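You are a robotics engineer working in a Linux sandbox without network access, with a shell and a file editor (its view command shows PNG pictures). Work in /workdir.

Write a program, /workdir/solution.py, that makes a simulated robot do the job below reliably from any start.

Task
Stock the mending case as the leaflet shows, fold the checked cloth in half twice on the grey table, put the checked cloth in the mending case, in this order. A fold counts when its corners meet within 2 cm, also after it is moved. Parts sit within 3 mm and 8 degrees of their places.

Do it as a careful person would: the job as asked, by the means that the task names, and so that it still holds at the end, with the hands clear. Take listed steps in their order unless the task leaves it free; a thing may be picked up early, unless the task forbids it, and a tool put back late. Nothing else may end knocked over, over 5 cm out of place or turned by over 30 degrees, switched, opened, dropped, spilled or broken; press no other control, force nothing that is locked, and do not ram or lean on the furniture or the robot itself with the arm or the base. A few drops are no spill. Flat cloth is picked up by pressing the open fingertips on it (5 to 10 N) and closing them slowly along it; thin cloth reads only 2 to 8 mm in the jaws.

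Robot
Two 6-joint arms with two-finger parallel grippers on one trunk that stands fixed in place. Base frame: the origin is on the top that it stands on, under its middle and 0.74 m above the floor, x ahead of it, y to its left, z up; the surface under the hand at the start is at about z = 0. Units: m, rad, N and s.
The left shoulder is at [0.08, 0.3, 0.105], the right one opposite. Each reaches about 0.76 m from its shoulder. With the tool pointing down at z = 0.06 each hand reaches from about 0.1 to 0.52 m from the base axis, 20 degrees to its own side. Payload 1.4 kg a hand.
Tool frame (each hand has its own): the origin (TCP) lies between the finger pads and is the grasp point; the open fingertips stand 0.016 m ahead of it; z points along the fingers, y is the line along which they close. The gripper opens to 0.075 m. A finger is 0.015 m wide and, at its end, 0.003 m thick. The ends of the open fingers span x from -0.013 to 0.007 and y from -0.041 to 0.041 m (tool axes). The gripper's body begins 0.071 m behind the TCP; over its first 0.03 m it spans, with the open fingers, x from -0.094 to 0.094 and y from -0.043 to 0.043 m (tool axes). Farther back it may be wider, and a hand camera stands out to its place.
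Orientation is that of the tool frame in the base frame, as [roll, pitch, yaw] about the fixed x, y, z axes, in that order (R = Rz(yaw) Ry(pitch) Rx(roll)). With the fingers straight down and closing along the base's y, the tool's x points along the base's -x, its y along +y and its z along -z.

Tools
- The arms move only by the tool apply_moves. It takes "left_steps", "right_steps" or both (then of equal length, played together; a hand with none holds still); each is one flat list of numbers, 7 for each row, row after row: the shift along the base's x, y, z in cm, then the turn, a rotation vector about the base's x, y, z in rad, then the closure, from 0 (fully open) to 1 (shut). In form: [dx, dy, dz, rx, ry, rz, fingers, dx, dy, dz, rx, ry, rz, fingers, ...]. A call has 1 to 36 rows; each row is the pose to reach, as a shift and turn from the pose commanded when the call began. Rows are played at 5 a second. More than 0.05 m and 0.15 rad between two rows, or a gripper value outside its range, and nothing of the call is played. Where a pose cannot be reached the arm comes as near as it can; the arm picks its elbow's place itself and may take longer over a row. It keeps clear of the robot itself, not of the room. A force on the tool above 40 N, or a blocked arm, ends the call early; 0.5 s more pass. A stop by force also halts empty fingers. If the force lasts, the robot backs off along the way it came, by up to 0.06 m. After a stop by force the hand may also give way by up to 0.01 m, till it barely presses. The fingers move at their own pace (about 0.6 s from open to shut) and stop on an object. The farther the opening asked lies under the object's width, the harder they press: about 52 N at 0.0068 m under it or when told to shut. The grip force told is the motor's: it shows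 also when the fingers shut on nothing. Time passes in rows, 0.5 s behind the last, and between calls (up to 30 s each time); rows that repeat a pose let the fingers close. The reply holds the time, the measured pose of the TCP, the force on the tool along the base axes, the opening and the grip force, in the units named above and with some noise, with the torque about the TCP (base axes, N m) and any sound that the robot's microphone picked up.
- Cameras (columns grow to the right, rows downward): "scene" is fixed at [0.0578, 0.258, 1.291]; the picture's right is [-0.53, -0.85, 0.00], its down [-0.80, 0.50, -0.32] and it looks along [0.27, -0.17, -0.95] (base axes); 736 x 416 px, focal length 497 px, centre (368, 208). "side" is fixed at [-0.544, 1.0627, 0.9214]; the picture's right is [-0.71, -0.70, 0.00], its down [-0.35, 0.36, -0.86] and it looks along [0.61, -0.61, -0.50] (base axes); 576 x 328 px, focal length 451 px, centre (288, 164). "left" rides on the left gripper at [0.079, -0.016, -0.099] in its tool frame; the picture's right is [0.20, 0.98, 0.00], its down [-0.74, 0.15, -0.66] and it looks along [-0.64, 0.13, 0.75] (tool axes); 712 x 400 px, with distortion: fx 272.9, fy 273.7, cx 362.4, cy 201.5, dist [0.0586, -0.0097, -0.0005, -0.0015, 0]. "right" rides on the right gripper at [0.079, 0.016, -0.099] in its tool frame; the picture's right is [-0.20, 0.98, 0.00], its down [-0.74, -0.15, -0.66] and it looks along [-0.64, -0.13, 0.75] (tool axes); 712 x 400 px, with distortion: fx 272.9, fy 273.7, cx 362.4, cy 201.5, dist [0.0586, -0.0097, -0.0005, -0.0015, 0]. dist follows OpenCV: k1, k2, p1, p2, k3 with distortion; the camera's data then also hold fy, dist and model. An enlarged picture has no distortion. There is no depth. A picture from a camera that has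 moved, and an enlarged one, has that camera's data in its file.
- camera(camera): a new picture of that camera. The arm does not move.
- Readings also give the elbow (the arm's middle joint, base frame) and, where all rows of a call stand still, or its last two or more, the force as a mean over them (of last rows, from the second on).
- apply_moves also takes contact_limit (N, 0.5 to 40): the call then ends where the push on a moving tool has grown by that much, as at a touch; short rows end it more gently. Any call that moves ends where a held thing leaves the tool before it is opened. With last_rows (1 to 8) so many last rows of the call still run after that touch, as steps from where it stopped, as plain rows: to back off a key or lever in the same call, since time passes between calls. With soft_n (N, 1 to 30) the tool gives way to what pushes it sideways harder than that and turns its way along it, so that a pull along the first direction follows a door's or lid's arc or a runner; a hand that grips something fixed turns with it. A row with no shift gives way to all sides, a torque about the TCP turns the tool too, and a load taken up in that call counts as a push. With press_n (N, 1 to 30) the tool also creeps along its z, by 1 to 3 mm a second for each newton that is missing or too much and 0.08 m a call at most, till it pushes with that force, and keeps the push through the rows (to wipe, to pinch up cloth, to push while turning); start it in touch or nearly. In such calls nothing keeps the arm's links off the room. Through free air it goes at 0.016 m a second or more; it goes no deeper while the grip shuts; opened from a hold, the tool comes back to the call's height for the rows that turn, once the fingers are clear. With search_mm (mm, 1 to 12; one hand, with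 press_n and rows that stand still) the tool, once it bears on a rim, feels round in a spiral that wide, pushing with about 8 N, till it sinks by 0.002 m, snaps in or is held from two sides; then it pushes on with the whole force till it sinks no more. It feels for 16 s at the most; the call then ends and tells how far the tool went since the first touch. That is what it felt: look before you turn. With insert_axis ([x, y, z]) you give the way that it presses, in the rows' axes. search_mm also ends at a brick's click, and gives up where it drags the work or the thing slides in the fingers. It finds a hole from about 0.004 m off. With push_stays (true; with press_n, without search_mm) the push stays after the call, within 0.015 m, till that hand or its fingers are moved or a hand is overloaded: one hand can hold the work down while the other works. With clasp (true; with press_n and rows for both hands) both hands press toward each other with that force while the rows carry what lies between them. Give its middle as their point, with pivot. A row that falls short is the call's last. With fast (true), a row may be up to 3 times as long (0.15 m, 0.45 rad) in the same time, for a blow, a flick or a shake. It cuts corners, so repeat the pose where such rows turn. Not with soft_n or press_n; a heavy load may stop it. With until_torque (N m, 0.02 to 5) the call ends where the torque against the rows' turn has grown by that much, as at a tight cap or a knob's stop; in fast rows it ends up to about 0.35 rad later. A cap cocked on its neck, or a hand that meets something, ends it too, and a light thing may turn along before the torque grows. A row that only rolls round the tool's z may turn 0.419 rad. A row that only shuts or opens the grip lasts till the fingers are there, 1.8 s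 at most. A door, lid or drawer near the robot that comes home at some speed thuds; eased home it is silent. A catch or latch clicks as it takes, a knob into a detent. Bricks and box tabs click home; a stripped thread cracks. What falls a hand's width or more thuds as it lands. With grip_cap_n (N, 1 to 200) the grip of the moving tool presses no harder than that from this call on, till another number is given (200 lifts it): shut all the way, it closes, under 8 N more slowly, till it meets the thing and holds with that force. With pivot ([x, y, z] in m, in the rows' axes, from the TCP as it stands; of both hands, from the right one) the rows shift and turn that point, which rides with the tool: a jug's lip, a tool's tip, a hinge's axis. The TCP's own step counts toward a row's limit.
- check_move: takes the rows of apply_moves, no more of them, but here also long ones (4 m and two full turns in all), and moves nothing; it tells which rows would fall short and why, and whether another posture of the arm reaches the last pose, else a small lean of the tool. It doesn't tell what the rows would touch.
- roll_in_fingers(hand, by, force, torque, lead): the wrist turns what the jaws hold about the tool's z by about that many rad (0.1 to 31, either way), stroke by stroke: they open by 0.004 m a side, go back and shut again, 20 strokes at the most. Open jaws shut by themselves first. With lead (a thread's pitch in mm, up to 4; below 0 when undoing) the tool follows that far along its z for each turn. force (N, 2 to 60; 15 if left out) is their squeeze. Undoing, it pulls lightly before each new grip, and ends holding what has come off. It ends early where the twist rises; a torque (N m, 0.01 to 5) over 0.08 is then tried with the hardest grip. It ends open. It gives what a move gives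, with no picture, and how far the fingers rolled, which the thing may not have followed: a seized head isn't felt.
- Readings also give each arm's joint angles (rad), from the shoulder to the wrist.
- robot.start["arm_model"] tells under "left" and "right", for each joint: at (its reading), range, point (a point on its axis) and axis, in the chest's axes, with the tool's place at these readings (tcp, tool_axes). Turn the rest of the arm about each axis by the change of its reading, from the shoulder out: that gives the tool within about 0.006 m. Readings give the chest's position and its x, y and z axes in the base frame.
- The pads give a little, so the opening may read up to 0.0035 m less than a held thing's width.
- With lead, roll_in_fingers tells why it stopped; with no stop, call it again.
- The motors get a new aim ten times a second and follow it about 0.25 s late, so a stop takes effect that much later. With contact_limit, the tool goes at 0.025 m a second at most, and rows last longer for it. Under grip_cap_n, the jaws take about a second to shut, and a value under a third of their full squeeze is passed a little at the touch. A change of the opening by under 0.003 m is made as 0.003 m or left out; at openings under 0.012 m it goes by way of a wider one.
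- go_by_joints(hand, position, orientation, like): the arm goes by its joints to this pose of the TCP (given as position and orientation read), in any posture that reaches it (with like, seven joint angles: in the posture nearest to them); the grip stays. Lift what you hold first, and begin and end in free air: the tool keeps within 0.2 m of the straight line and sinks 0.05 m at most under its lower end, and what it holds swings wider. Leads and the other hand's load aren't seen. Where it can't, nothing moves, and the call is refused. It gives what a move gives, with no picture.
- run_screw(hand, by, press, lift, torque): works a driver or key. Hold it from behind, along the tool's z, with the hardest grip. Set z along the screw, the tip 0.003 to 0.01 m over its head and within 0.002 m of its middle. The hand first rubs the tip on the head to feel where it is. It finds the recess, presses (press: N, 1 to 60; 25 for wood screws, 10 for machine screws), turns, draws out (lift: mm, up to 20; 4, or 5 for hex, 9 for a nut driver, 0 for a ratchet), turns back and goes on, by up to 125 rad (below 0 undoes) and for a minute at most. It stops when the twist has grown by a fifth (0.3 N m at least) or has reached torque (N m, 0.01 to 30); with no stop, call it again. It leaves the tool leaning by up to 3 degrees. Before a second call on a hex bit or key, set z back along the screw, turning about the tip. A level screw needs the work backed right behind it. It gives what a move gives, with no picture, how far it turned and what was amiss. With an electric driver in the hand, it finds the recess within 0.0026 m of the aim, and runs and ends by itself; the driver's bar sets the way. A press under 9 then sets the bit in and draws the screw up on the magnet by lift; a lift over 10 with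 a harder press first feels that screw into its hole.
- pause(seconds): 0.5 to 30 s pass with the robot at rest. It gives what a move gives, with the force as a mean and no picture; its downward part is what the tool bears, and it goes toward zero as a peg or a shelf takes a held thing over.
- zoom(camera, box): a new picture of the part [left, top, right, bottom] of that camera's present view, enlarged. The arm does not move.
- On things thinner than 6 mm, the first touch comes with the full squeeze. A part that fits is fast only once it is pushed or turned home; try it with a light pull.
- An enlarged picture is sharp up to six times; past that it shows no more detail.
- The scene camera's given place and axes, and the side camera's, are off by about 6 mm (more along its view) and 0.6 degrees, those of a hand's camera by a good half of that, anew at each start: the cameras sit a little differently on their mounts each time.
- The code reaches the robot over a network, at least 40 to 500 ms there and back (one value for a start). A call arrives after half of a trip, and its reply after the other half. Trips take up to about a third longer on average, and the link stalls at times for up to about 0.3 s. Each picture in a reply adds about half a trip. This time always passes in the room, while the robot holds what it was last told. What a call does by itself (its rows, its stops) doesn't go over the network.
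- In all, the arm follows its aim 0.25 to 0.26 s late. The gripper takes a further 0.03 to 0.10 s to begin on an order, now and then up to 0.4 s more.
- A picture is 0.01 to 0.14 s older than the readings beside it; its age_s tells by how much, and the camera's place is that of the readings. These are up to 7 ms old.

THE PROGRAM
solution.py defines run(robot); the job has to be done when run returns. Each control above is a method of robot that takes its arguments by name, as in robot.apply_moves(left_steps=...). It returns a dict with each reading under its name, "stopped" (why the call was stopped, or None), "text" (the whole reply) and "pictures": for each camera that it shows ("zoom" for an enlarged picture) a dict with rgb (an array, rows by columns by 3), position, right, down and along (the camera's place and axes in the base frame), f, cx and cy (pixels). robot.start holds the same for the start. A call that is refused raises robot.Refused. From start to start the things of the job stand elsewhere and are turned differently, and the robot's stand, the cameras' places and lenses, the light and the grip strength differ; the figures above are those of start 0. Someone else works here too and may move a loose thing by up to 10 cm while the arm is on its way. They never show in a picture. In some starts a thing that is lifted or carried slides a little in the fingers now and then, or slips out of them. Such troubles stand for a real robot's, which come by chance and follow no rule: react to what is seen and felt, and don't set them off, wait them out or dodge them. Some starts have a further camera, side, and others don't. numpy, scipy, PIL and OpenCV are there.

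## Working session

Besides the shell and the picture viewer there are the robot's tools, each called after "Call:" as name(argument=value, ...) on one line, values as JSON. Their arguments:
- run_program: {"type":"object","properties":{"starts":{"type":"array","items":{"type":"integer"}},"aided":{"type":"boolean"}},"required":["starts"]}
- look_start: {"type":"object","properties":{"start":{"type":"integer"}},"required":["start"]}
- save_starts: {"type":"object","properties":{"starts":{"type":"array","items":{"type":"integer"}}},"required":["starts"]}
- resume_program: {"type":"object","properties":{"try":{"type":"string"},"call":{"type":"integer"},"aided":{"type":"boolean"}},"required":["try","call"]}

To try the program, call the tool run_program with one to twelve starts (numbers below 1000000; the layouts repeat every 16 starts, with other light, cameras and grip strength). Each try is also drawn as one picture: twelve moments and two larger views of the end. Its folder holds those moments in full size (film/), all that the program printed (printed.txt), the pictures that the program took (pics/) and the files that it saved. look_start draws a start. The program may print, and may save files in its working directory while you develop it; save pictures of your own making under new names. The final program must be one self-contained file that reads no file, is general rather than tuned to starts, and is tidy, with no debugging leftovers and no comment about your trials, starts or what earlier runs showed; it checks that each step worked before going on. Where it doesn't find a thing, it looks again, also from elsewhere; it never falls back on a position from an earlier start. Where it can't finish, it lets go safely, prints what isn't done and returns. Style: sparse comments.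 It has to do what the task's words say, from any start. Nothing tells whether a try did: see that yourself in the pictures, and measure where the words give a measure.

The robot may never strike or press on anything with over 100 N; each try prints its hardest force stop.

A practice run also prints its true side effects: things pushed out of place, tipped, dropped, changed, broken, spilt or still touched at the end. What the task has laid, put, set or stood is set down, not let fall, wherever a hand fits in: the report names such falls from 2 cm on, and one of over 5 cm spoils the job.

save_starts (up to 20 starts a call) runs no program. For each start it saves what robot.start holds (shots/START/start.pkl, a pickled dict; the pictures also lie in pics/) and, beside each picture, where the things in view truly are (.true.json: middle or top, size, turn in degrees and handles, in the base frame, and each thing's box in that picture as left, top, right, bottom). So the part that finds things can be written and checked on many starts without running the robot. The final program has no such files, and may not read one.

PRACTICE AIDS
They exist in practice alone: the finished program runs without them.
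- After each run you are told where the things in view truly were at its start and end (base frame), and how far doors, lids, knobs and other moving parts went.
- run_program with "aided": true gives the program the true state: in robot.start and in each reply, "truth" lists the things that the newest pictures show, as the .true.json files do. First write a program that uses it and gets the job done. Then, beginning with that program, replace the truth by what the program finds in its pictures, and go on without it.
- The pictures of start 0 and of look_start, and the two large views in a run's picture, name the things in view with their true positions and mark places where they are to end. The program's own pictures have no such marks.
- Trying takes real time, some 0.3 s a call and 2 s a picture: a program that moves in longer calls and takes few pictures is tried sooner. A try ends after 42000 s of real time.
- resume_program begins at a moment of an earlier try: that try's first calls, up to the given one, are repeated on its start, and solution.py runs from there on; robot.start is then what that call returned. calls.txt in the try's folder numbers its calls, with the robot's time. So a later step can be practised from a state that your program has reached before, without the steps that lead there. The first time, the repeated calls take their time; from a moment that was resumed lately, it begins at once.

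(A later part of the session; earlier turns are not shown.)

```bash
cd /workdir; cat > t.py <<'EOF'
import os,re,numpy as np
for r in sorted(os.listdir('runs')):
    if not '041'<=r[:3]<='062' or not os.path.exists(f'runs/{r}/log.txt'): continue
    L=[' '.join(l.split()[2:]) for l in open(f'runs/{r}/log.txt')]
    strip=[i for i,l in enumerate(L) if l.startswith('cloth sheet') and '03:' in l]
    if not strip: continue
    i=strip[-1]; rest=L[i:]
    g=[l for l in rest if l.startswith('GAP')][:1]; h=[' '.join(x for x in l.split() if x[:2] in('l1','l2')) for l in rest if l.startswith('held')][:1]; f=[l.split('|',1)[1] for l in rest if l.startswith('cloth sheet') and '@' in l][:1]
    print(r.replace('_start','/'),L[i].split('|')[1],*g,*h,*f)
EOF
python3 t.py; ./lg 062_start* 2>/dev/null | head -0; for r in runs/062*; do grep -E " cloth " $r/log.txt | cut -d' ' -f4- | cut -c1-120; done
```

```text
041/0  03:-8,-10 z1,1 12:7,2 z1,7 
041/13  03:5,-5 z1,8 12:-4,-10 z1,4  GAP 4.0 3.6   @275,21 -3,-3,1 3,8,16 -2,2,15 1,-7,5 | max 19 0.024 0.27
041/2  03:2,-3 z1,9 12:-5,-9 z1,3  GAP 2.8 3.6   @279,-11 -2,-3,1 7,9,15 -5,-1,12 1,-5,5 | max 20 0.028 0.27
041/29  03:11,10 z2,3 12:1,-8 z1,3  GAP 3.0 3.1 
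041/6  03:9,-2 z2,5 12:0,3 z1,9 
041/9  03:-11,-7 z1,5 12:-24,-81 z8,11 
043/0  03:6,3 z2,5 12:-1,16 z1,4  GAP 3.6 3.6   @466,72 6,-8,1 0,-3,4 2,12,10 -8,-2,1 | max 22 0.032 0.26
043/13  03:5,0 z1,3 12:-5,-7 z1,4  GAP 2.8 4.0
043/2  03:7,2 z2,10 12:-1,-5 z1,3  GAP 3.1 3.4   @481,-80 24,2,1 -16,-2,4 -11,-6,10 2,6,1 | max 40 0.035 0.24
043/29  03:2,22 z2,6 12:-3,0 z1,4  GAP 2.5 3.6
043/6  03:-3,-7 z1,8 12:-1,2 z1,7 
043/9  03:6,-5 z1,8 12:-5,-8 z1,2  GAP 4.1 3.7   @459,-80 4,-6,1 0,8,3 3,-2,11 -8,0,1 | max 15 0.032 0.27
044/0  03:8,21 z1,1 12:1,30 z2,1  GAP 2.6 2.9 l2:5,-3,16
044/13  03:3,8 z1,2 12:-3,20 z2,2  GAP 2.8 2.2 l2:22,3,8
044/2  03:8,12 z1,2 12:-3,12 z2,2  GAP 4.2 2.2 l1:2,2,18 l2:26,13,0  @218,66 -8,-11,1 22,-23,20 -12,20,17 -4,13,1 | max 54 0.034 0.28
044/29  03:6,15 z1,1 12:0,21 z2,2  GAP 2.6 2.2 l2:6,-2,-6
044/6  03:12,1 z1,1 12:12,11 z1,1 
044/9  03:4,21 z1,3 12:-1,29 z2,2  GAP 1.9 3.7 l2:3,3,-7
045/0  03:20,-27 z3,1 12:-16,7 z19,15 
045/13  03:6,-24 z1,4 12:-1,-12 z1,4  GAP 3.6 2.2 l1:19,3,10 l2:14,3,6  @238,149 -4,5,1 6,1,17 -3,1,13 2,-8,3 | max 19 0.024 0.27
045/2  03:6,-23 z1,3 12:-3,-17 z1,3  GAP 3.4 2.2 l1:11,2,7 l2:-3,1,-9  @232,73 -4,6,1 11,6,12 -9,-5,9 3,-8,3 | max 23 0.024 0.27
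045/29  03:6,-23 z1,3 12:-2,-17 z2,4  GAP 2.3 2.3 l1:9,-2,11 l2:2,-1,-2  @262,150 -4,9,1 10,-1,6 -10,-7,10 4,-1,3 | max 21 0.03 0.27
045/45  03:5,-26 z1,3 12:-2,-13 z2,4  GAP 3.5 2.9 l1:15,1,11 l2:14,2,4  @248,150 2,8,1 2,-6,16 -7,6,11 3,-6,2 | max 20 0.029 0.27
045/9  03:3,-26 z1,4 12:-4,-11 z2,4  GAP 4.3 2.9 l1:6,14,17 l2:14,3,9  @260,108 -2,6,1 1,0,12 -3,4,13 4,-10,3 | max 17 0.03 0.27
046/0  03:5,-21 z1,5 12:0,-8 z2,4  GAP 3.8 2.9 l1:9,-2,12 l2:9,-2,11  @282,254 0,8,1 0,-7,10 -8,0,15 8,0,3 | max 20 0.032 0.27
046/13  03:3,-22 z1,4 12:-2,-6 z2,4  GAP 3.6 2.0 l1:18,3,11 l2:20,5,7  @262,140 -3,6,1 4,-2,17 -4,4,12 2,-8,3 | max 19 0.027 0.27
046/2  03:4,-21 z1,5 12:-1,-7 z2,4  GAP 3.4 2.5 l1:15,3,10 l2:14,4,5  @252,82 -4,4,1 8,-2,18 -6,4,12 0,-8,3 | max 21 0.029 0.27
046/29  03:4,-21 z1,4 12:0,-6 z2,4  GAP 3.5 2.3 l1:9,1,8 l2:8,-0,9  @270,158 -4,7,1 2,-8,8 -8,0,15 10,2,3 | max 21 0.028 0.27
046/45  03:3,-21 z1,4 12:0,-7 z2,4  GAP 2.9 2.1 l1:13,1,8 l2:15,1,5  @275,151 -5,1,1 6,1,6 -7,1,14 5,-3,3 | max 16 0.036 0.27
046/9  03:4,-19 z1,5 12:-1,-6 z2,4  GAP 4.4 2.0 l1:14,4,9 l2:17,3,7  @272,103 0,4,1 2,0,13 -6,2,14 6,-7,3 | max 18 0.029 0.27
059/13  03:-3,-29 z1,4 12:-12,2 z2,4  GAP 2.8 3.2 l1:15,2,11 l2:14,-1,-15  @252,134 3:15,2,1 2:-9,19,1 1:10,3,13 | max 29 0.036 0.28
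059/2  03:-3,-26 z1,5 12:-10,2 z2,4  GAP 3.4 3.1 l1:15,3,8 l2:22,10,2  @252,74 3:-1,-16,1 2:-1,16,6 1:7,-6,16 | max 32 0.031 0.26
059/29  03:-4,-25 z1,3 12:-10,1 z1,4  GAP 3.2 3.6 l1:13,-0,8 l2:10,1,-18  @257,126 3:0,-16,1 2:0,10,8 1:9,-2,15 | max 26 0.029 0.27
059/45  03:-3,-26 z1,2 12:-10,1 z1,4  GAP 3.4 8.3 l1:14,1,8 l2:16,-1,-13  @264,152 3:-2,-11,1 2:0,15,6 1:4,1,14 | max 26 0.028 0.28
059/6  03:-6,-30 z1,4 12:-9,5 z2,1  GAP 4.3 2.5 l1:8,1,18 l2:16,1,7  @272,238 3:-1,-19,1 2:-3,0,11 1:5,-11,14 | max 21 0.029 0.27
059/9  03:0,-24 z1,3 12:-9,0 z2,5  GAP 4.1 3.9 l1:9,3,9 l2:16,11,8  @264,104 3:3,-14,2 2:-4,12,8 1:5,-4,12 | max 27 0.03 0.28
060/13  03:3,-23 z1,3 12:-6,-10 z1,3  GAP 4.4 2.0 l1:8,13,17 l2:13,2,9  @255,136 3:4,-18,1 2:-10,-7,11 1:-6,-10,10 | max 20 0.024 0.27
060/2  03:5,-15 z1,3 12:-3,-12 z1,3  GAP 3.4 3.6 l1:12,3,11 l2:4,3,10  @248,79 3:8,-12,2 2:-9,-9,12 1:2,-10,16 | max 19 0.027 0.27
060/29  03:6,-17 z1,3 12:-3,-13 z1,3  GAP 3.8 8.1 l1:12,0,11 l2:5,1,10  @260,148 3:16,-2,2 2:-8,-11,13 1:5,-4,15 | max 27 0.027 0.28
060/45  03:5,-22 z1,3 12:-5,-11 z1,3  GAP 3.8 6.7 l1:15,2,10 l2:10,2,7  @270,158 3:4,-19,1 2:-7,-6,8 1:5,-7,17 | max 20 0.027 0.27
060/9  03:4,-25 z1,6 12:-2,-10 z1,3  GAP 4.3 8.3 l1:12,3,12 l2:3,4,10  @253,113 3:6,-19,2 2:-9,-15,12 1:3,-1,14 | max 21 0.022 0.28
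cloth first | @248,79 3:8,-12,2 2:-9,-9,12 1:2,-10,16 | max 19 0.027 0.27
cloth pressed | @246,78 3:8,-12,0 2:-13,-8,2 1:-4,-11,3 | max 21 0.029 0.27
cloth closed | @250,78 3:8,-12,0 2:-10,-8,3 1:-1,-12,4 | max 18 0.029 0.26
cloth left | @243,78 3:8,-12,1 2:-9,-9,11 1:-2,-9,12 | max 19 0.028 0.27
cloth pressed | @242,77 3:9,-12,1 2:-11,-9,0 1:-4,-11,1 | max 20 0.029 0.27
cloth closed | @248,76 3:11,-12,0 2:0,-8,14 1:8,-10,2 | max 18 0.027 0.26
cloth left | @241,78 3:9,-12,2 2:-7,-9,13 1:3,-6,5 | max 19 0.027 0.27
```

```bash
cd /workdir && ./lf "072_start29|077|094" | grep -v "^   \[" | sed 's/ GAP.*| fl L[^[]*/ /'; python3 wz.py "101_start77" 6 300 "who=='stroke_open' or who=='leave' and k>1" 170 | tail -1
```

```text
072_start29 [180x339 0.92 03:9,-5 z1,1 12:18,3 z1,1 MAX 18 top 16]
   pr L-5,-7z1 R2,-17z2| sh L12,-5z1 R0,-18z1| GAP 3.5 3.4| do 4,-20z1 30,-5z21 17,-1z18| wi 5,-21z1 -7,-18z18 0,-3z11| op 6,-21z1 -10,-19z17 -1,-5z9| op 9,-18z1 -19,-12z8 -29,2z10| op 15,-18z1 -20,-14z6 -26,-5z9| [170x188 0.86  MAX 43 top 28]
   GAP 9.9 [16.3 0.8 1.5]| GAP 9.2| [179x158 0.91  MAX 33 top 42]
077_start29 [178x336 0.92 03:0,-2 z1,2 12:6,6 z2,3 MAX 8 top 16]
   pr L-3,-3z2 R6,-10z2| sh L1,-1z3 R5,-16z1| GAP 3.6 2.6| do 9,-22z1 30,-5z7 80,45z5| wi 10,-21z1 27,-6z14 72,40z11| op 10,-21z1 -27,-9z1 55,34z37| op 14,-18z1 -29,-9z5 -26,6z6| op 16,-17z1 -27,-15z5 -26,-9z7| [175x186 0.85  MAX 43 top 27]
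   GAP 3.6 [20.1 0.1 1.8]| GAP 3.5| [161x179 0.92  MAX 37 top 35]
094_start0 [343x170 0.92 03:-13,-6 z1,3 12:-6,6 z1,3 MAX 14 top 16]
   pr L-7,10z3 R4,8z3| sh L0,10z28 R17,-4z6| GAP 3.4 2.9| do 16,-7z4 5,21z37 15,10z15| wi 18,-6z3 -16,20z31 11,10z24| op 18,-5z3 -27,9z4 0,6z19| op 19,-5z1 -26,5z4 -10,1z11| op 18,-6z1 -28,8z5 -19,1z8| [176x176 0.88  MAX 48 top 26]
   GAP 7.2 [8.3 3.5 3.1]| GAP 2.2| [175x177 0.87  MAX 47 top 38]
094_start2 [175x337 0.91 03:-6,-2 z1,3 12:0,6 z2,6 MAX 7 top 19]
   pr L-3,2z3 R6,1z6| sh L5,3z6 R4,1z6| GAP 3.9 4.2| do 8,-15z1 25,3z17 21,-1z10| wi 7,-14z1 13,-2z29 22,-3z23| op 8,-15z1 -4,-5z18 12,-3z20| op 11,-14z1 -12,-9z11 -1,-6z15| op 10,-13z1 -23,-3z7 -20,-2z10| [172x178 0.88  MAX 35 top 33]
   GAP 1.1 [10.4 -0.2 2.9]| GAP 1.1| [169x174 0.89  MAX 32 top 37]
094_start29 [175x334 0.92 03:-3,-3 z1,3 12:4,5 z2,3 MAX 6 top 16]
   pr L-4,2z3 R7,-11z1| sh L7,1z9 R8,-12z2| GAP 3.4 3.9| do 14,-19z1 25,-3z26 23,-4z16| wi 16,-21z1 -2,2z40 11,-5z33| op 15,-19z1 10,0z41 9,-4z34| op 17,-17z1 36,15z35 30,2z33| op 11,-22z1 48,-8z12 53,-9z14| [151x181 0.90  MAX 55 top 35]
   GAP 4.2 [10.8 -1.9 2.5]| GAP 3.9| [177x167 0.88  MAX 30 top 30]
094_start45 [175x341 0.91 03:-4,-4 z1,3 12:1,6 z2,5 MAX 6 top 18]
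   pr L-3,3z3 R5,-2z5| sh L1,2z6 R5,-9z2| GAP 3.4 5.0| do 10,-22z1 31,-3z16 31,-5z12| wi 9,-22z1 19,5z43 30,-11z32| op 10,-20z1 21,17z35 27,-8z31| op 1,-24z1 52,-1z13 39,-26z6| op 4,-24z1 -20,0z13 37,-21z19| [180x185 0.87  MAX 61 top 25]
   GAP 1.9 [9. 1.2 1.7]| GAP 1.8| [189x177 0.88  MAX 50 top 29]
094_start9 [175x335 0.92 03:-1,-4 z1,3 12:1,6 z2,5 MAX 6 top 18]
   pr L-4,0z3 R7,0z5| sh L7,3z10 R12,-12z2| GAP 3.6 4.1| do 17,-28z1 26,-13z24 23,-15z14| wi 18,-31z1 3,-21z26 20,-22z20| op 18,-28z1 -9,-23z14 17,-20z18| op 18,-29z1 -13,-24z10 2,-23z13| op 18,-28z1 -14,-24z10 2,-24z12| [177x184 0.89  MAX 33 top 20]
   GAP 1.4 [9.6 0. 1.5]| GAP 0.0| [192x185 0.90  MAX 33 top 21]
6
```

View /workdir/v/a.png

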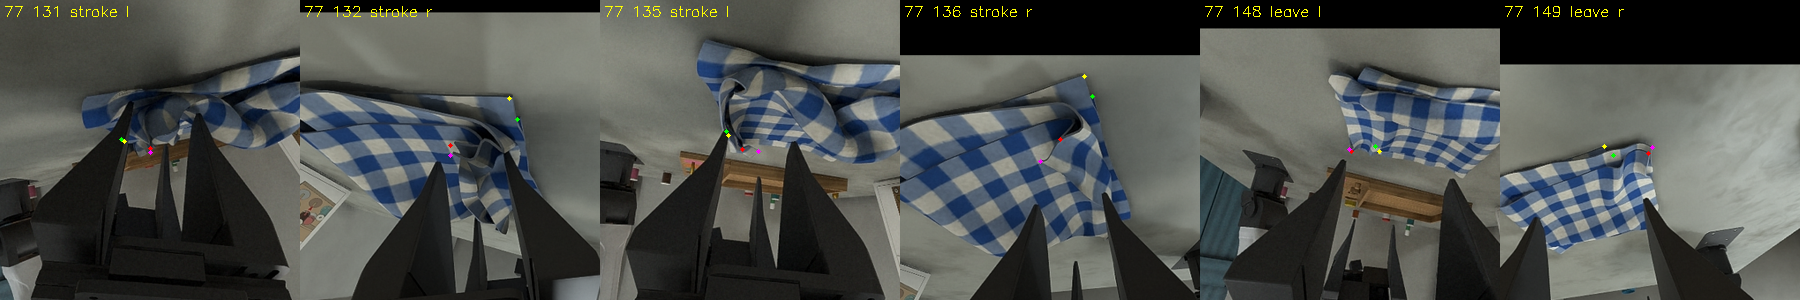

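```bash
cd /workdir && cat > e.py <<'EOF'
from ed import *
f='7_cloth.py'
sub(f,"SHORT, SKEW, ALONG = .022, .011, .004","SHORT, SKEW, ALONG = .02, .015, .006")
sub(f,"inset=.031,","inset=.028, crease=6, deep=.033,")
sub(f,"2, (.02, .031), (.6, .55)","2, (.028, .028), (.6, .55)")
sub(f,"""        dev_now(self.rig, 'flat')  #D
""","""        dev_now(self.rig, 'flat')  #D
        if T['crease']: self.crease([(inset, .145 - inset) for inset in (.09, .125, .055, .02)])
""")
sub(f,"    def leave(self):",'''    def crease(self, insets):
        """Press the fold flat, spot by spot."""
        self.go((.03, .05), (.12, .05))
        for pair in insets:
            self.insets = dict(zip(self.arms, pair))
            self.go((CLOTH / 2 - .013, .03), (CLOTH / 2 - .013, .028), opening=0)
            heights, forces = (.02, .012, .006, .002, .002, .002, .002, .012, .028), np.array([0, 0, .3, .6, 1, 1, 0, 0, 0]) * T['crease']
            ways = {arm: arm.leaning([self.tool(arm, CLOTH / 2 - .013, height) for height in heights]) for arm in self.arms}
            self.rig.play({arm: ([*map(arm.pressing, way, forces)], None) for arm, way in ways.items()})
            dev_now(self.rig, 'creased')  #D

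    def leave(self):''')
between(f,"    def pinch(self, arms, attempt):","    def settle(self",'''    def pinch(self, arms, attempt):
        """Gather the edge between one fingertip on the cloth and one that sweeps in from beside it."""
        depth = T['deep'] if self.LAYERS > 1 else .032
        opening = depth + .008 + .002 * attempt

        def tool(arm, height, gap):
            if self.LAYERS == 1:
                return self.tool(arm, depth - opening, height, -.03, gap)
            return self.tool(arm, depth, height, -.0022 / max(gap, .025), -gap)

        for arm in arms:
            arm.set_opening(opening)
        self.rig.carry({arm: [tool(arm, .04, opening)] for arm in arms})
        self.see_corners(arms, 1)
        for arm in arms:
            arm.settle(tool(arm, .002 + .005 * self.LAYERS, opening))
        self.rig.play({arm: ([arm.pressing(tool(arm, 0, opening), PINCH_FORCE * share) for share in (0, .3, .6, 1, 1)], None)
                       for arm in arms})
        dev_now(self.rig, 'pressed'); dev_look(arms)  #D
        squeeze(self.rig, {arm: lambda gap, arm=arm: arm.pressing(tool(arm, 0, gap), PINCH_FORCE) for arm in arms}, opening)
        dev_now(self.rig, 'shut'); dev_look(arms)  #D
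        self.rig.carry({arm: [shifted(arm.tool, height * Z) for height in (0, .012)] for arm in arms}, .006)

''')
sub(f,"self.go((.03, .08))","self.go((.05, .08))")
EOF
python3 e.py; sed -n '/def pinch/,/def settle/p' src/7_cloth.py | tail -4; cat > x/var.py <<'EOF'
VAR={n:dict(look=1) for n in range(300)}
EOF
python3 bx.py x/var.py x/c18.py
```

```text
        dev_now(self.rig, 'shut'); dev_look(arms)  #D
        self.rig.carry({arm: [shifted(arm.tool, height * Z) for height in (0, .012)] for arm in arms}, .006)

    def settle(self, *stop):
2174 lines
```

Call:
run_program(starts=[2,29,9,77], aided=true)

```text
start 2: the program ran to its end; ended at 269 s after 178 calls; force stops 0; side effects: none; picture: runs/102_start2/film.png
truly, at the start (base frame, m): cotton spool middle [0.306, -0.59, 0.017], turned 42.0 degrees; cotton spool middle [0.118, -0.582, 0.017], turned -128.0 degrees; cotton spool middle [0.396, -0.587, 0.017], turned -150.0 degrees; cotton spool middle [-0.015, -0.398, 0.017], turned 23.0 degrees; cotton spool middle [0.114, -0.524, 0.017], turned 66.0 degrees; pin pot middle [0.403, -0.642, 0.013], turned 72.0 degrees; thimble middle [0.24, -0.616, 0.011], turned 137.0 degrees; needle tube middle [0.537, -0.478, 0.031], turned -17.0 degrees; tape measure middle [0.127, -0.659, 0.008], turned 171.0 degrees; checked cloth middle [0.277, -0.04, 0.001], its own corners [[0.059, 0.07, 0.002], [0.166, -0.246, 0.001], [0.483, -0.146, 0.001], [0.377, 0.17, 0.001]], 100% lying open; grey table top [0.298, -0.17, 0.0], turned -90.0 degrees; mending case top [0.391, -0.392, 0.005], turned -90.0 degrees; mending case middle [0.348, -0.392, 0.017], turned -90.0 degrees; mending kit leaflet middle [0.613, -0.023, 0.143], turned -88.0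 degrees
truly, at the end (base frame, m): cotton spool middle [0.306, -0.59, 0.017], turned 42.0 degrees; cotton spool middle [0.118, -0.582, 0.017], turned -128.0 degrees; cotton spool middle [0.396, -0.587, 0.017], turned -150.0 degrees; cotton spool middle [-0.015, -0.398, 0.017], turned 23.0 degrees; cotton spool middle [0.114, -0.524, 0.017], turned 66.0 degrees; pin pot middle [0.403, -0.642, 0.013], turned 72.0 degrees; thimble middle [0.24, -0.616, 0.011], turned 137.0 degrees; needle tube middle [0.537, -0.478, 0.031], turned -17.0 degrees; tape measure middle [0.127, -0.659, 0.008], turned 171.0 degrees; checked cloth middle [0.325, 0.003, 0.006], its own corners [[0.266, -0.074, 0.013], [0.257, -0.085, 0.001], [0.256, -0.081, 0.003], [0.243, -0.068, 0.012]], 28% lying open; grey table top [0.298, -0.17, 0.0], turned -90.0 degrees; mending case top [0.391, -0.392, 0.005], turned -90.0 degrees; mending case middle [0.348, -0.392, 0.017], turned -90.0 degrees; mending kit leaflet middle [0.613, -0.023, 0.143], turned -88.0 degrees

start 29: the program ran to its end; ended at 281 s after 179 calls; force stops 0; side effects: none; picture: runs/102_start29/film.png
truly, at the start (base frame, m): cotton spool middle [0.056, -0.473, 0.017], turned -27.0 degrees; cotton spool middle [0.288, -0.62, 0.017], turned 107.0 degrees; cotton spool middle [0.468, -0.498, 0.017], turned 150.0 degrees; cotton spool middle [0.14, -0.47, 0.017], turned 128.0 degrees; cotton spool middle [0.198, -0.545, 0.017], turned -156.0 degrees; pin pot middle [0.396, -0.567, 0.013], turned 113.0 degrees; thimble middle [0.585, -0.343, 0.011], turned 150.0 degrees; needle tube middle [0.487, -0.581, 0.031], turned -117.0 degrees; tape measure middle [0.256, -0.475, 0.008], turned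 70.0 degrees; checked cloth middle [0.334, 0.066, 0.001], its own corners [[0.168, 0.244, 0.002], [0.159, -0.089, 0.001], [0.491, -0.105, 0.001], [0.5, 0.229, 0.001]], 100% lying open; grey table top [0.298, -0.07, 0.0], turned -90.0 degrees; mending case top [0.391, -0.292, 0.005], turned -90.0 degrees; mending kit leaflet middle [0.613, 0.055, 0.143], turned -87.0 degrees
truly, at the end (base frame, m): cotton spool middle [0.056, -0.473, 0.017], turned -27.0 degrees; cotton spool middle [0.288, -0.62, 0.017], turned 107.0 degrees; cotton spool middle [0.468, -0.498, 0.017], turned 150.0 degrees; cotton spool middle [0.14, -0.47, 0.017], turned 128.0 degrees; cotton spool middle [0.198, -0.545, 0.017], turned -156.0 degrees; pin pot middle [0.396, -0.567, 0.013], turned 113.0 degrees; thimble middle [0.585, -0.343, 0.011], turned 150.0 degrees; needle tube middle [0.487, -0.581, 0.031], turned -117.0 degrees; tape measure middle [0.256, -0.475, 0.008], turned 70.0 degrees; checked cloth middle [0.323, 0.072, 0.005], its own corners [[0.256, -0.018, 0.007], [0.255, -0.008, 0.001], [0.253, -0.014, 0.002], [0.24, -0.009, 0.005]], 27% lying open; grey table top [0.298, -0.07, 0.0], turned -90.0 degrees; mending case top [0.391, -0.292, 0.005], turned -90.0 degrees; mending case middle [0.348, -0.292, 0.017], turned -90.0 degrees; mending kit leaflet middle [0.613, 0.055, 0.143], turned -87.0 degrees

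start 9: the program ran to its end; ended at 146 s after 87 calls; force stops 0; side effects: none; picture: runs/102_start9/film.png
truly, at the start (base frame, m): cotton spool middle [0.367, -0.557, 0.017], turned -92.0 degrees; cotton spool middle [0.422, -0.606, 0.017], turned 103.0 degrees; cotton spool middle [0.454, -0.67, 0.017], turned 170.0 degrees; cotton spool middle [0.14, -0.508, 0.017], turned 2.0 degrees; cotton spool middle [0.188, -0.489, 0.017], turned 12.0 degrees; pin pot middle [0.661, -0.443, 0.013], turned 84.0 degrees; thimble middle [0.395, -0.515, 0.011], turned 91.0 degrees; needle tube middle [0.45, -0.559, 0.031], turned -173.0 degrees; tape measure middle [0.298, -0.525, 0.008], turned -175.0 degrees; checked cloth middle [0.336, 0.042, 0.001], its own corners [[0.105, 0.118, 0.002], [0.256, -0.179, 0.001], [0.555, -0.034, 0.001], [0.404, 0.264, 0.001]], 100% lying open; grey table top [0.348, -0.12, 0.0], turned -90.0 degrees; mending case top [0.441, -0.342, 0.005], turned -90.0 degrees; mending kit leaflet middle [0.66, 0.069, 0.143], turned -92.0 degrees; mending case middle [0.398, -0.342, 0.017], turned -90.0 degrees
truly, at the end (base frame, m): cotton spool middle [0.367, -0.557, 0.017], turned -92.0 degrees; cotton spool middle [0.422, -0.606, 0.017], turned 103.0 degrees; cotton spool middle [0.454, -0.67, 0.017], turned 170.0 degrees; cotton spool middle [0.14, -0.508, 0.017], turned 2.0 degrees; cotton spool middle [0.188, -0.489, 0.017], turned 12.0 degrees; pin pot middle [0.661, -0.443, 0.013], turned 84.0 degrees; thimble middle [0.395, -0.515, 0.011], turned 91.0 degrees; needle tube middle [0.45, -0.559, 0.031], turned -173.0 degrees; tape measure middle [0.298, -0.525, 0.008], turned -175.0 degrees; checked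 cloth middle [0.364, 0.083, 0.002], its own corners [[0.443, 0.256, 0.001], [0.442, -0.078, 0.001], [0.44, -0.08, 0.003], [0.44, 0.245, 0.004]], 52% lying open; grey table top [0.348, -0.12, 0.0], turned -90.0 degrees; mending case top [0.441, -0.342, 0.005], turned -90.0 degrees; mending case middle [0.398, -0.342, 0.017], turned -90.0 degrees; mending kit leaflet middle [0.66, 0.069, 0.143], turned -92.0 degrees

start 77: the program ran to its end; ended at 268 s after 183 calls; force stops 0; side effects: none; picture: runs/102_start77/film.png
truly, at the start (base frame, m): cotton spool middle [0.056, -0.473, 0.017], turned -27.0 degrees; cotton spool middle [0.288, -0.62, 0.017], turned 107.0 degrees; cotton spool middle [0.468, -0.498, 0.017], turned 150.0 degrees; cotton spool middle [0.14, -0.47, 0.017], turned 128.0 degrees; cotton spool middle [0.198, -0.545, 0.017], turned -156.0 degrees; pin pot middle [0.396, -0.567, 0.013], turned 113.0 degrees; thimble middle [0.585, -0.343, 0.011], turned 150.0 degrees; needle tube middle [0.487, -0.581, 0.031], turned -117.0 degrees; tape measure middle [0.256, -0.475, 0.008], turned 70.0 degrees; checked cloth middle [0.334, 0.066, 0.001], its own corners [[0.168, 0.244, 0.002], [0.159, -0.089, 0.001], [0.491, -0.105, 0.001], [0.5, 0.229, 0.001]], 100% lying open; grey table top [0.298, -0.07, 0.0], turned -90.0 degrees; mending case top [0.391, -0.292, 0.005], turned -90.0 degrees; mending kit leaflet middle [0.613, 0.055, 0.143], turned -87.0 degrees
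truly, at the end (base frame, m): cotton spool middle [0.056, -0.473, 0.017], turned -27.0 degrees; cotton spool middle [0.288, -0.62, 0.017], turned 107.0 degrees; cotton spool middle [0.468, -0.498, 0.017], turned 150.0 degrees; cotton spool middle [0.198, -0.545, 0.017], turned -156.0 degrees; pin pot middle [0.396, -0.567, 0.013], turned 113.0 degrees; thimble middle [0.585, -0.343, 0.011], turned 150.0 degrees; needle tube middle [0.487, -0.581, 0.031], turned -117.0 degrees; tape measure middle [0.256, -0.475, 0.008], turned 70.0 degrees; checked cloth middle [0.318, 0.076, 0.005], its own corners [[0.251, -0.007, 0.014], [0.253, -0.012, 0.001], [0.248, -0.016, 0.002], [0.245, -0.005, 0.016]], 27% lying open; grey table top [0.298, -0.07, 0.0], turned -90.0 degrees; mending case top [0.391, -0.292, 0.005], turned -90.0 degrees; mending case middle [0.348, -0.292, 0.017], turned -90.0 degrees; mending kit leaflet middle [0.613, 0.055, 0.143], turned -87.0 degrees
```

```bash
cd /workdir && ./lf 4 | sed 's/| do L.*| fl L/ fl L/'; sed -i 's/+19.5/+20.5/' p2.py; python3 p2.py 102
```

```text
102_start2 VAR {'look': 1}| GAP 2.5 2.8 fl L-9,-10z3 R-5,-3z4| cr L-7,-11z3 R-4,-3z3| cr L-6,-11z3 R-4,-3z3| cr L-6,-11z3 R-4,-3z3| cr L-7,-11z3 R-5,-2z2| [175x338 0.91 03:-7,-11 z1,3 12:-5,-2 z1,2 MAX 13 top 14]
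   [346x172 0.92 03:-12,6 z1,3 12:-3,6 z1,2 MAX 13 top 15]
   NOTE width 162.9| pr L-12,4z3 R-3,6z2| sh L5,8z3 R1,6z3| GAP 2.2 3.1| do 0,4z3 28,16z17 34,11z14| wi -1,4z5 22,24z32 25,13z22| op -1,4z3 22,27z32 26,15z22| op -1,4z3 -14,15z12 9,11z13| op -1,4z3 -14,16z12 9,11z13| [182x170 0.91  MAX 24 top 38]
102_start29 VAR {'look': 1}| GAP 2.9 2.7 fl L-7,-8z3 R4,-1z1| cr L-4,-9z4 R4,-1z1| cr L-4,-9z4 R4,-1z1| cr L-4,-9z4 R4,-1z1| cr L-4,-9z4 R5,-1z1| [340x173 0.92 03:-4,-9 z1,4 12:5,-1 z1,1 MAX 10 top 16]
   [346x177 0.91 03:-10,5 z1,4 12:-1,-4 z1,1 MAX 11 top 16]
   NOTE width 157.8| pr L-10,2z3 R-1,-4z1| sh L1,-1z29 R-2,-3z1| GAP 2.9 2.9| do -2,-6z3 18,13z39 22,13z28| wi -2,-5z2 0,2z14 21,-4z27| op -2,-6z2 -11,1z10 6,-8z17| op -2,-6z2 -15,-1z7 3,-10z8| op -2,-6z2 -15,-1z5 1,-10z7| [170x176 0.91  MAX 18 top 26]
102_start77 VAR {'look': 1}| GAP 2.6 2.6 fl L-5,-11z3 R3,-2z1| cr L-2,-11z3 R3,-2z2| cr L-2,-11z3 R3,-2z2| cr L-2,-11z3 R3,-2z2| cr L-2,-11z3 R3,-2z2| [173x341 0.92 03:-2,-11 z1,3 12:3,-2 z1,2 MAX 11 top 16]
   [342x173 0.91 03:-11,1 z1,3 12:-2,-3 z1,2 MAX 11 top 16]
   NOTE width 159.8| pr L-10,-1z3 R-2,-3z2| sh L-2,3z5 R-3,-2z2| GAP 4.8 7.0| do -3,-3z1 15,11z16 20,11z14| wi -6,-4z2 6,11z22 7,10z20| op -5,-3z2 3,14z23 7,11z20| op -5,-4z2 -7,8z17 0,7z14| op -5,-4z2 -8,7z16 -2,5z14| [178x175 0.90  MAX 18 top 27]
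102_start9 VAR {'look': 1}| GAP 2.6 2.7 fl L-8,-12z3 R-1,-3z2| cr L-3,-11z4 R-2,-2z3| CRASH Stopped('the left arm fell short') [('run', 2172), ('fold', 2036), ('make', 1861), ('crease', 1804), ('go', 1718), ('carry', 1194), ('play', 1182)]|
102/2  |lag 12 3y  4 I 36 ins 27 sp 120|take 36 z  1,  3|2.2 3.1|r0:27,-2,11 r3:19,1,9      2.8|2: -1,  4,  3 3:-14, 16, 12 0:  9, 11, 13
102/29 |lag 10 3y  2 I 36 ins 28 sp 116|take 32 z 17, 29|2.9 2.9|r0:10,-1,-1 r3:4,-0,-12    2.9|2: -2, -6,  2 3:-15, -1,  5 0:  1,-10,  7
102/77 |lag 10 3y -1 I 38 ins 23 sp 117|take 32 z  4,  5|4.8 7.0|r0:17,-4,7 r3:16,-0,4      7.0|2: -5, -4,  2 3: -8,  7, 16 0: -2,  5, 14
```

```bash
cd /workdir && wc src/*.py && cat build.py && cat x/c18.py && cat x/var.py
```

```text
   199    846   6550 src/1_geometry.py
   295   1686  13780 src/2_vision.py
   130    661   6182 src/3_room.py
   195   1205   9432 src/4_parts.py
   446   2412  22517 src/5_robot.py
   327   1783  16572 src/6_stock.py
   473   3017  26132 src/7_cloth.py
    85    749   6327 src/dev_hooks.py
  2150  12359 107492 total
"""build.py final | build.py [main.py [state.pkl]]"""
import glob,sys,re,base64,zlib
src=''.join(open(f).read() for f in sorted(glob.glob('/workdir/src/[0-9]*.py')))
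if sys.argv[1:]==['final']:
    src=''.join(l for l in src.splitlines(True) if not l.rstrip().endswith('#D'))
else:
    src+=open('/workdir/src/dev_hooks.py').read()
    for f in sys.argv[1:]:
        if f.endswith('.pkl'): src+=f"\nimport base64,zlib\nSTATE=zlib.decompress(base64.b64decode({base64.b64encode(zlib.compress(open(f,'rb').read()))!r}))\n"
        else: src+='\n'+open(f).read()
compile(src,'solution.py','exec')
open('/workdir/solution.py','w').write(src); print(src.count('\n'),'lines')

def run(robot):
  try:
    n,rig=ready(robot); T.update(now=1,room=1); T.update(VAR.get(n,{})); dev('VAR',VAR.get(n)); virtual_parts(rig); f=Folder(rig)
    f.survey(); f.fold(FirstFold); save_state(f,rig,'fold1'); f.fold(SecondFold); save_state(f,rig,'fold2')
    if T.get('stow'): f.arrange(flat(apply(f.tray,.275*X)),X,-Y,.025); save_state(f,rig,'slid'); f.stow(); f.survey()
  except Exception as e: dev('CRASH',repr(e),[(x.name,x.lineno) for x in traceback.extract_tb(e.__traceback__)])
VAR={n:dict(look=1) for n in range(300)}
```

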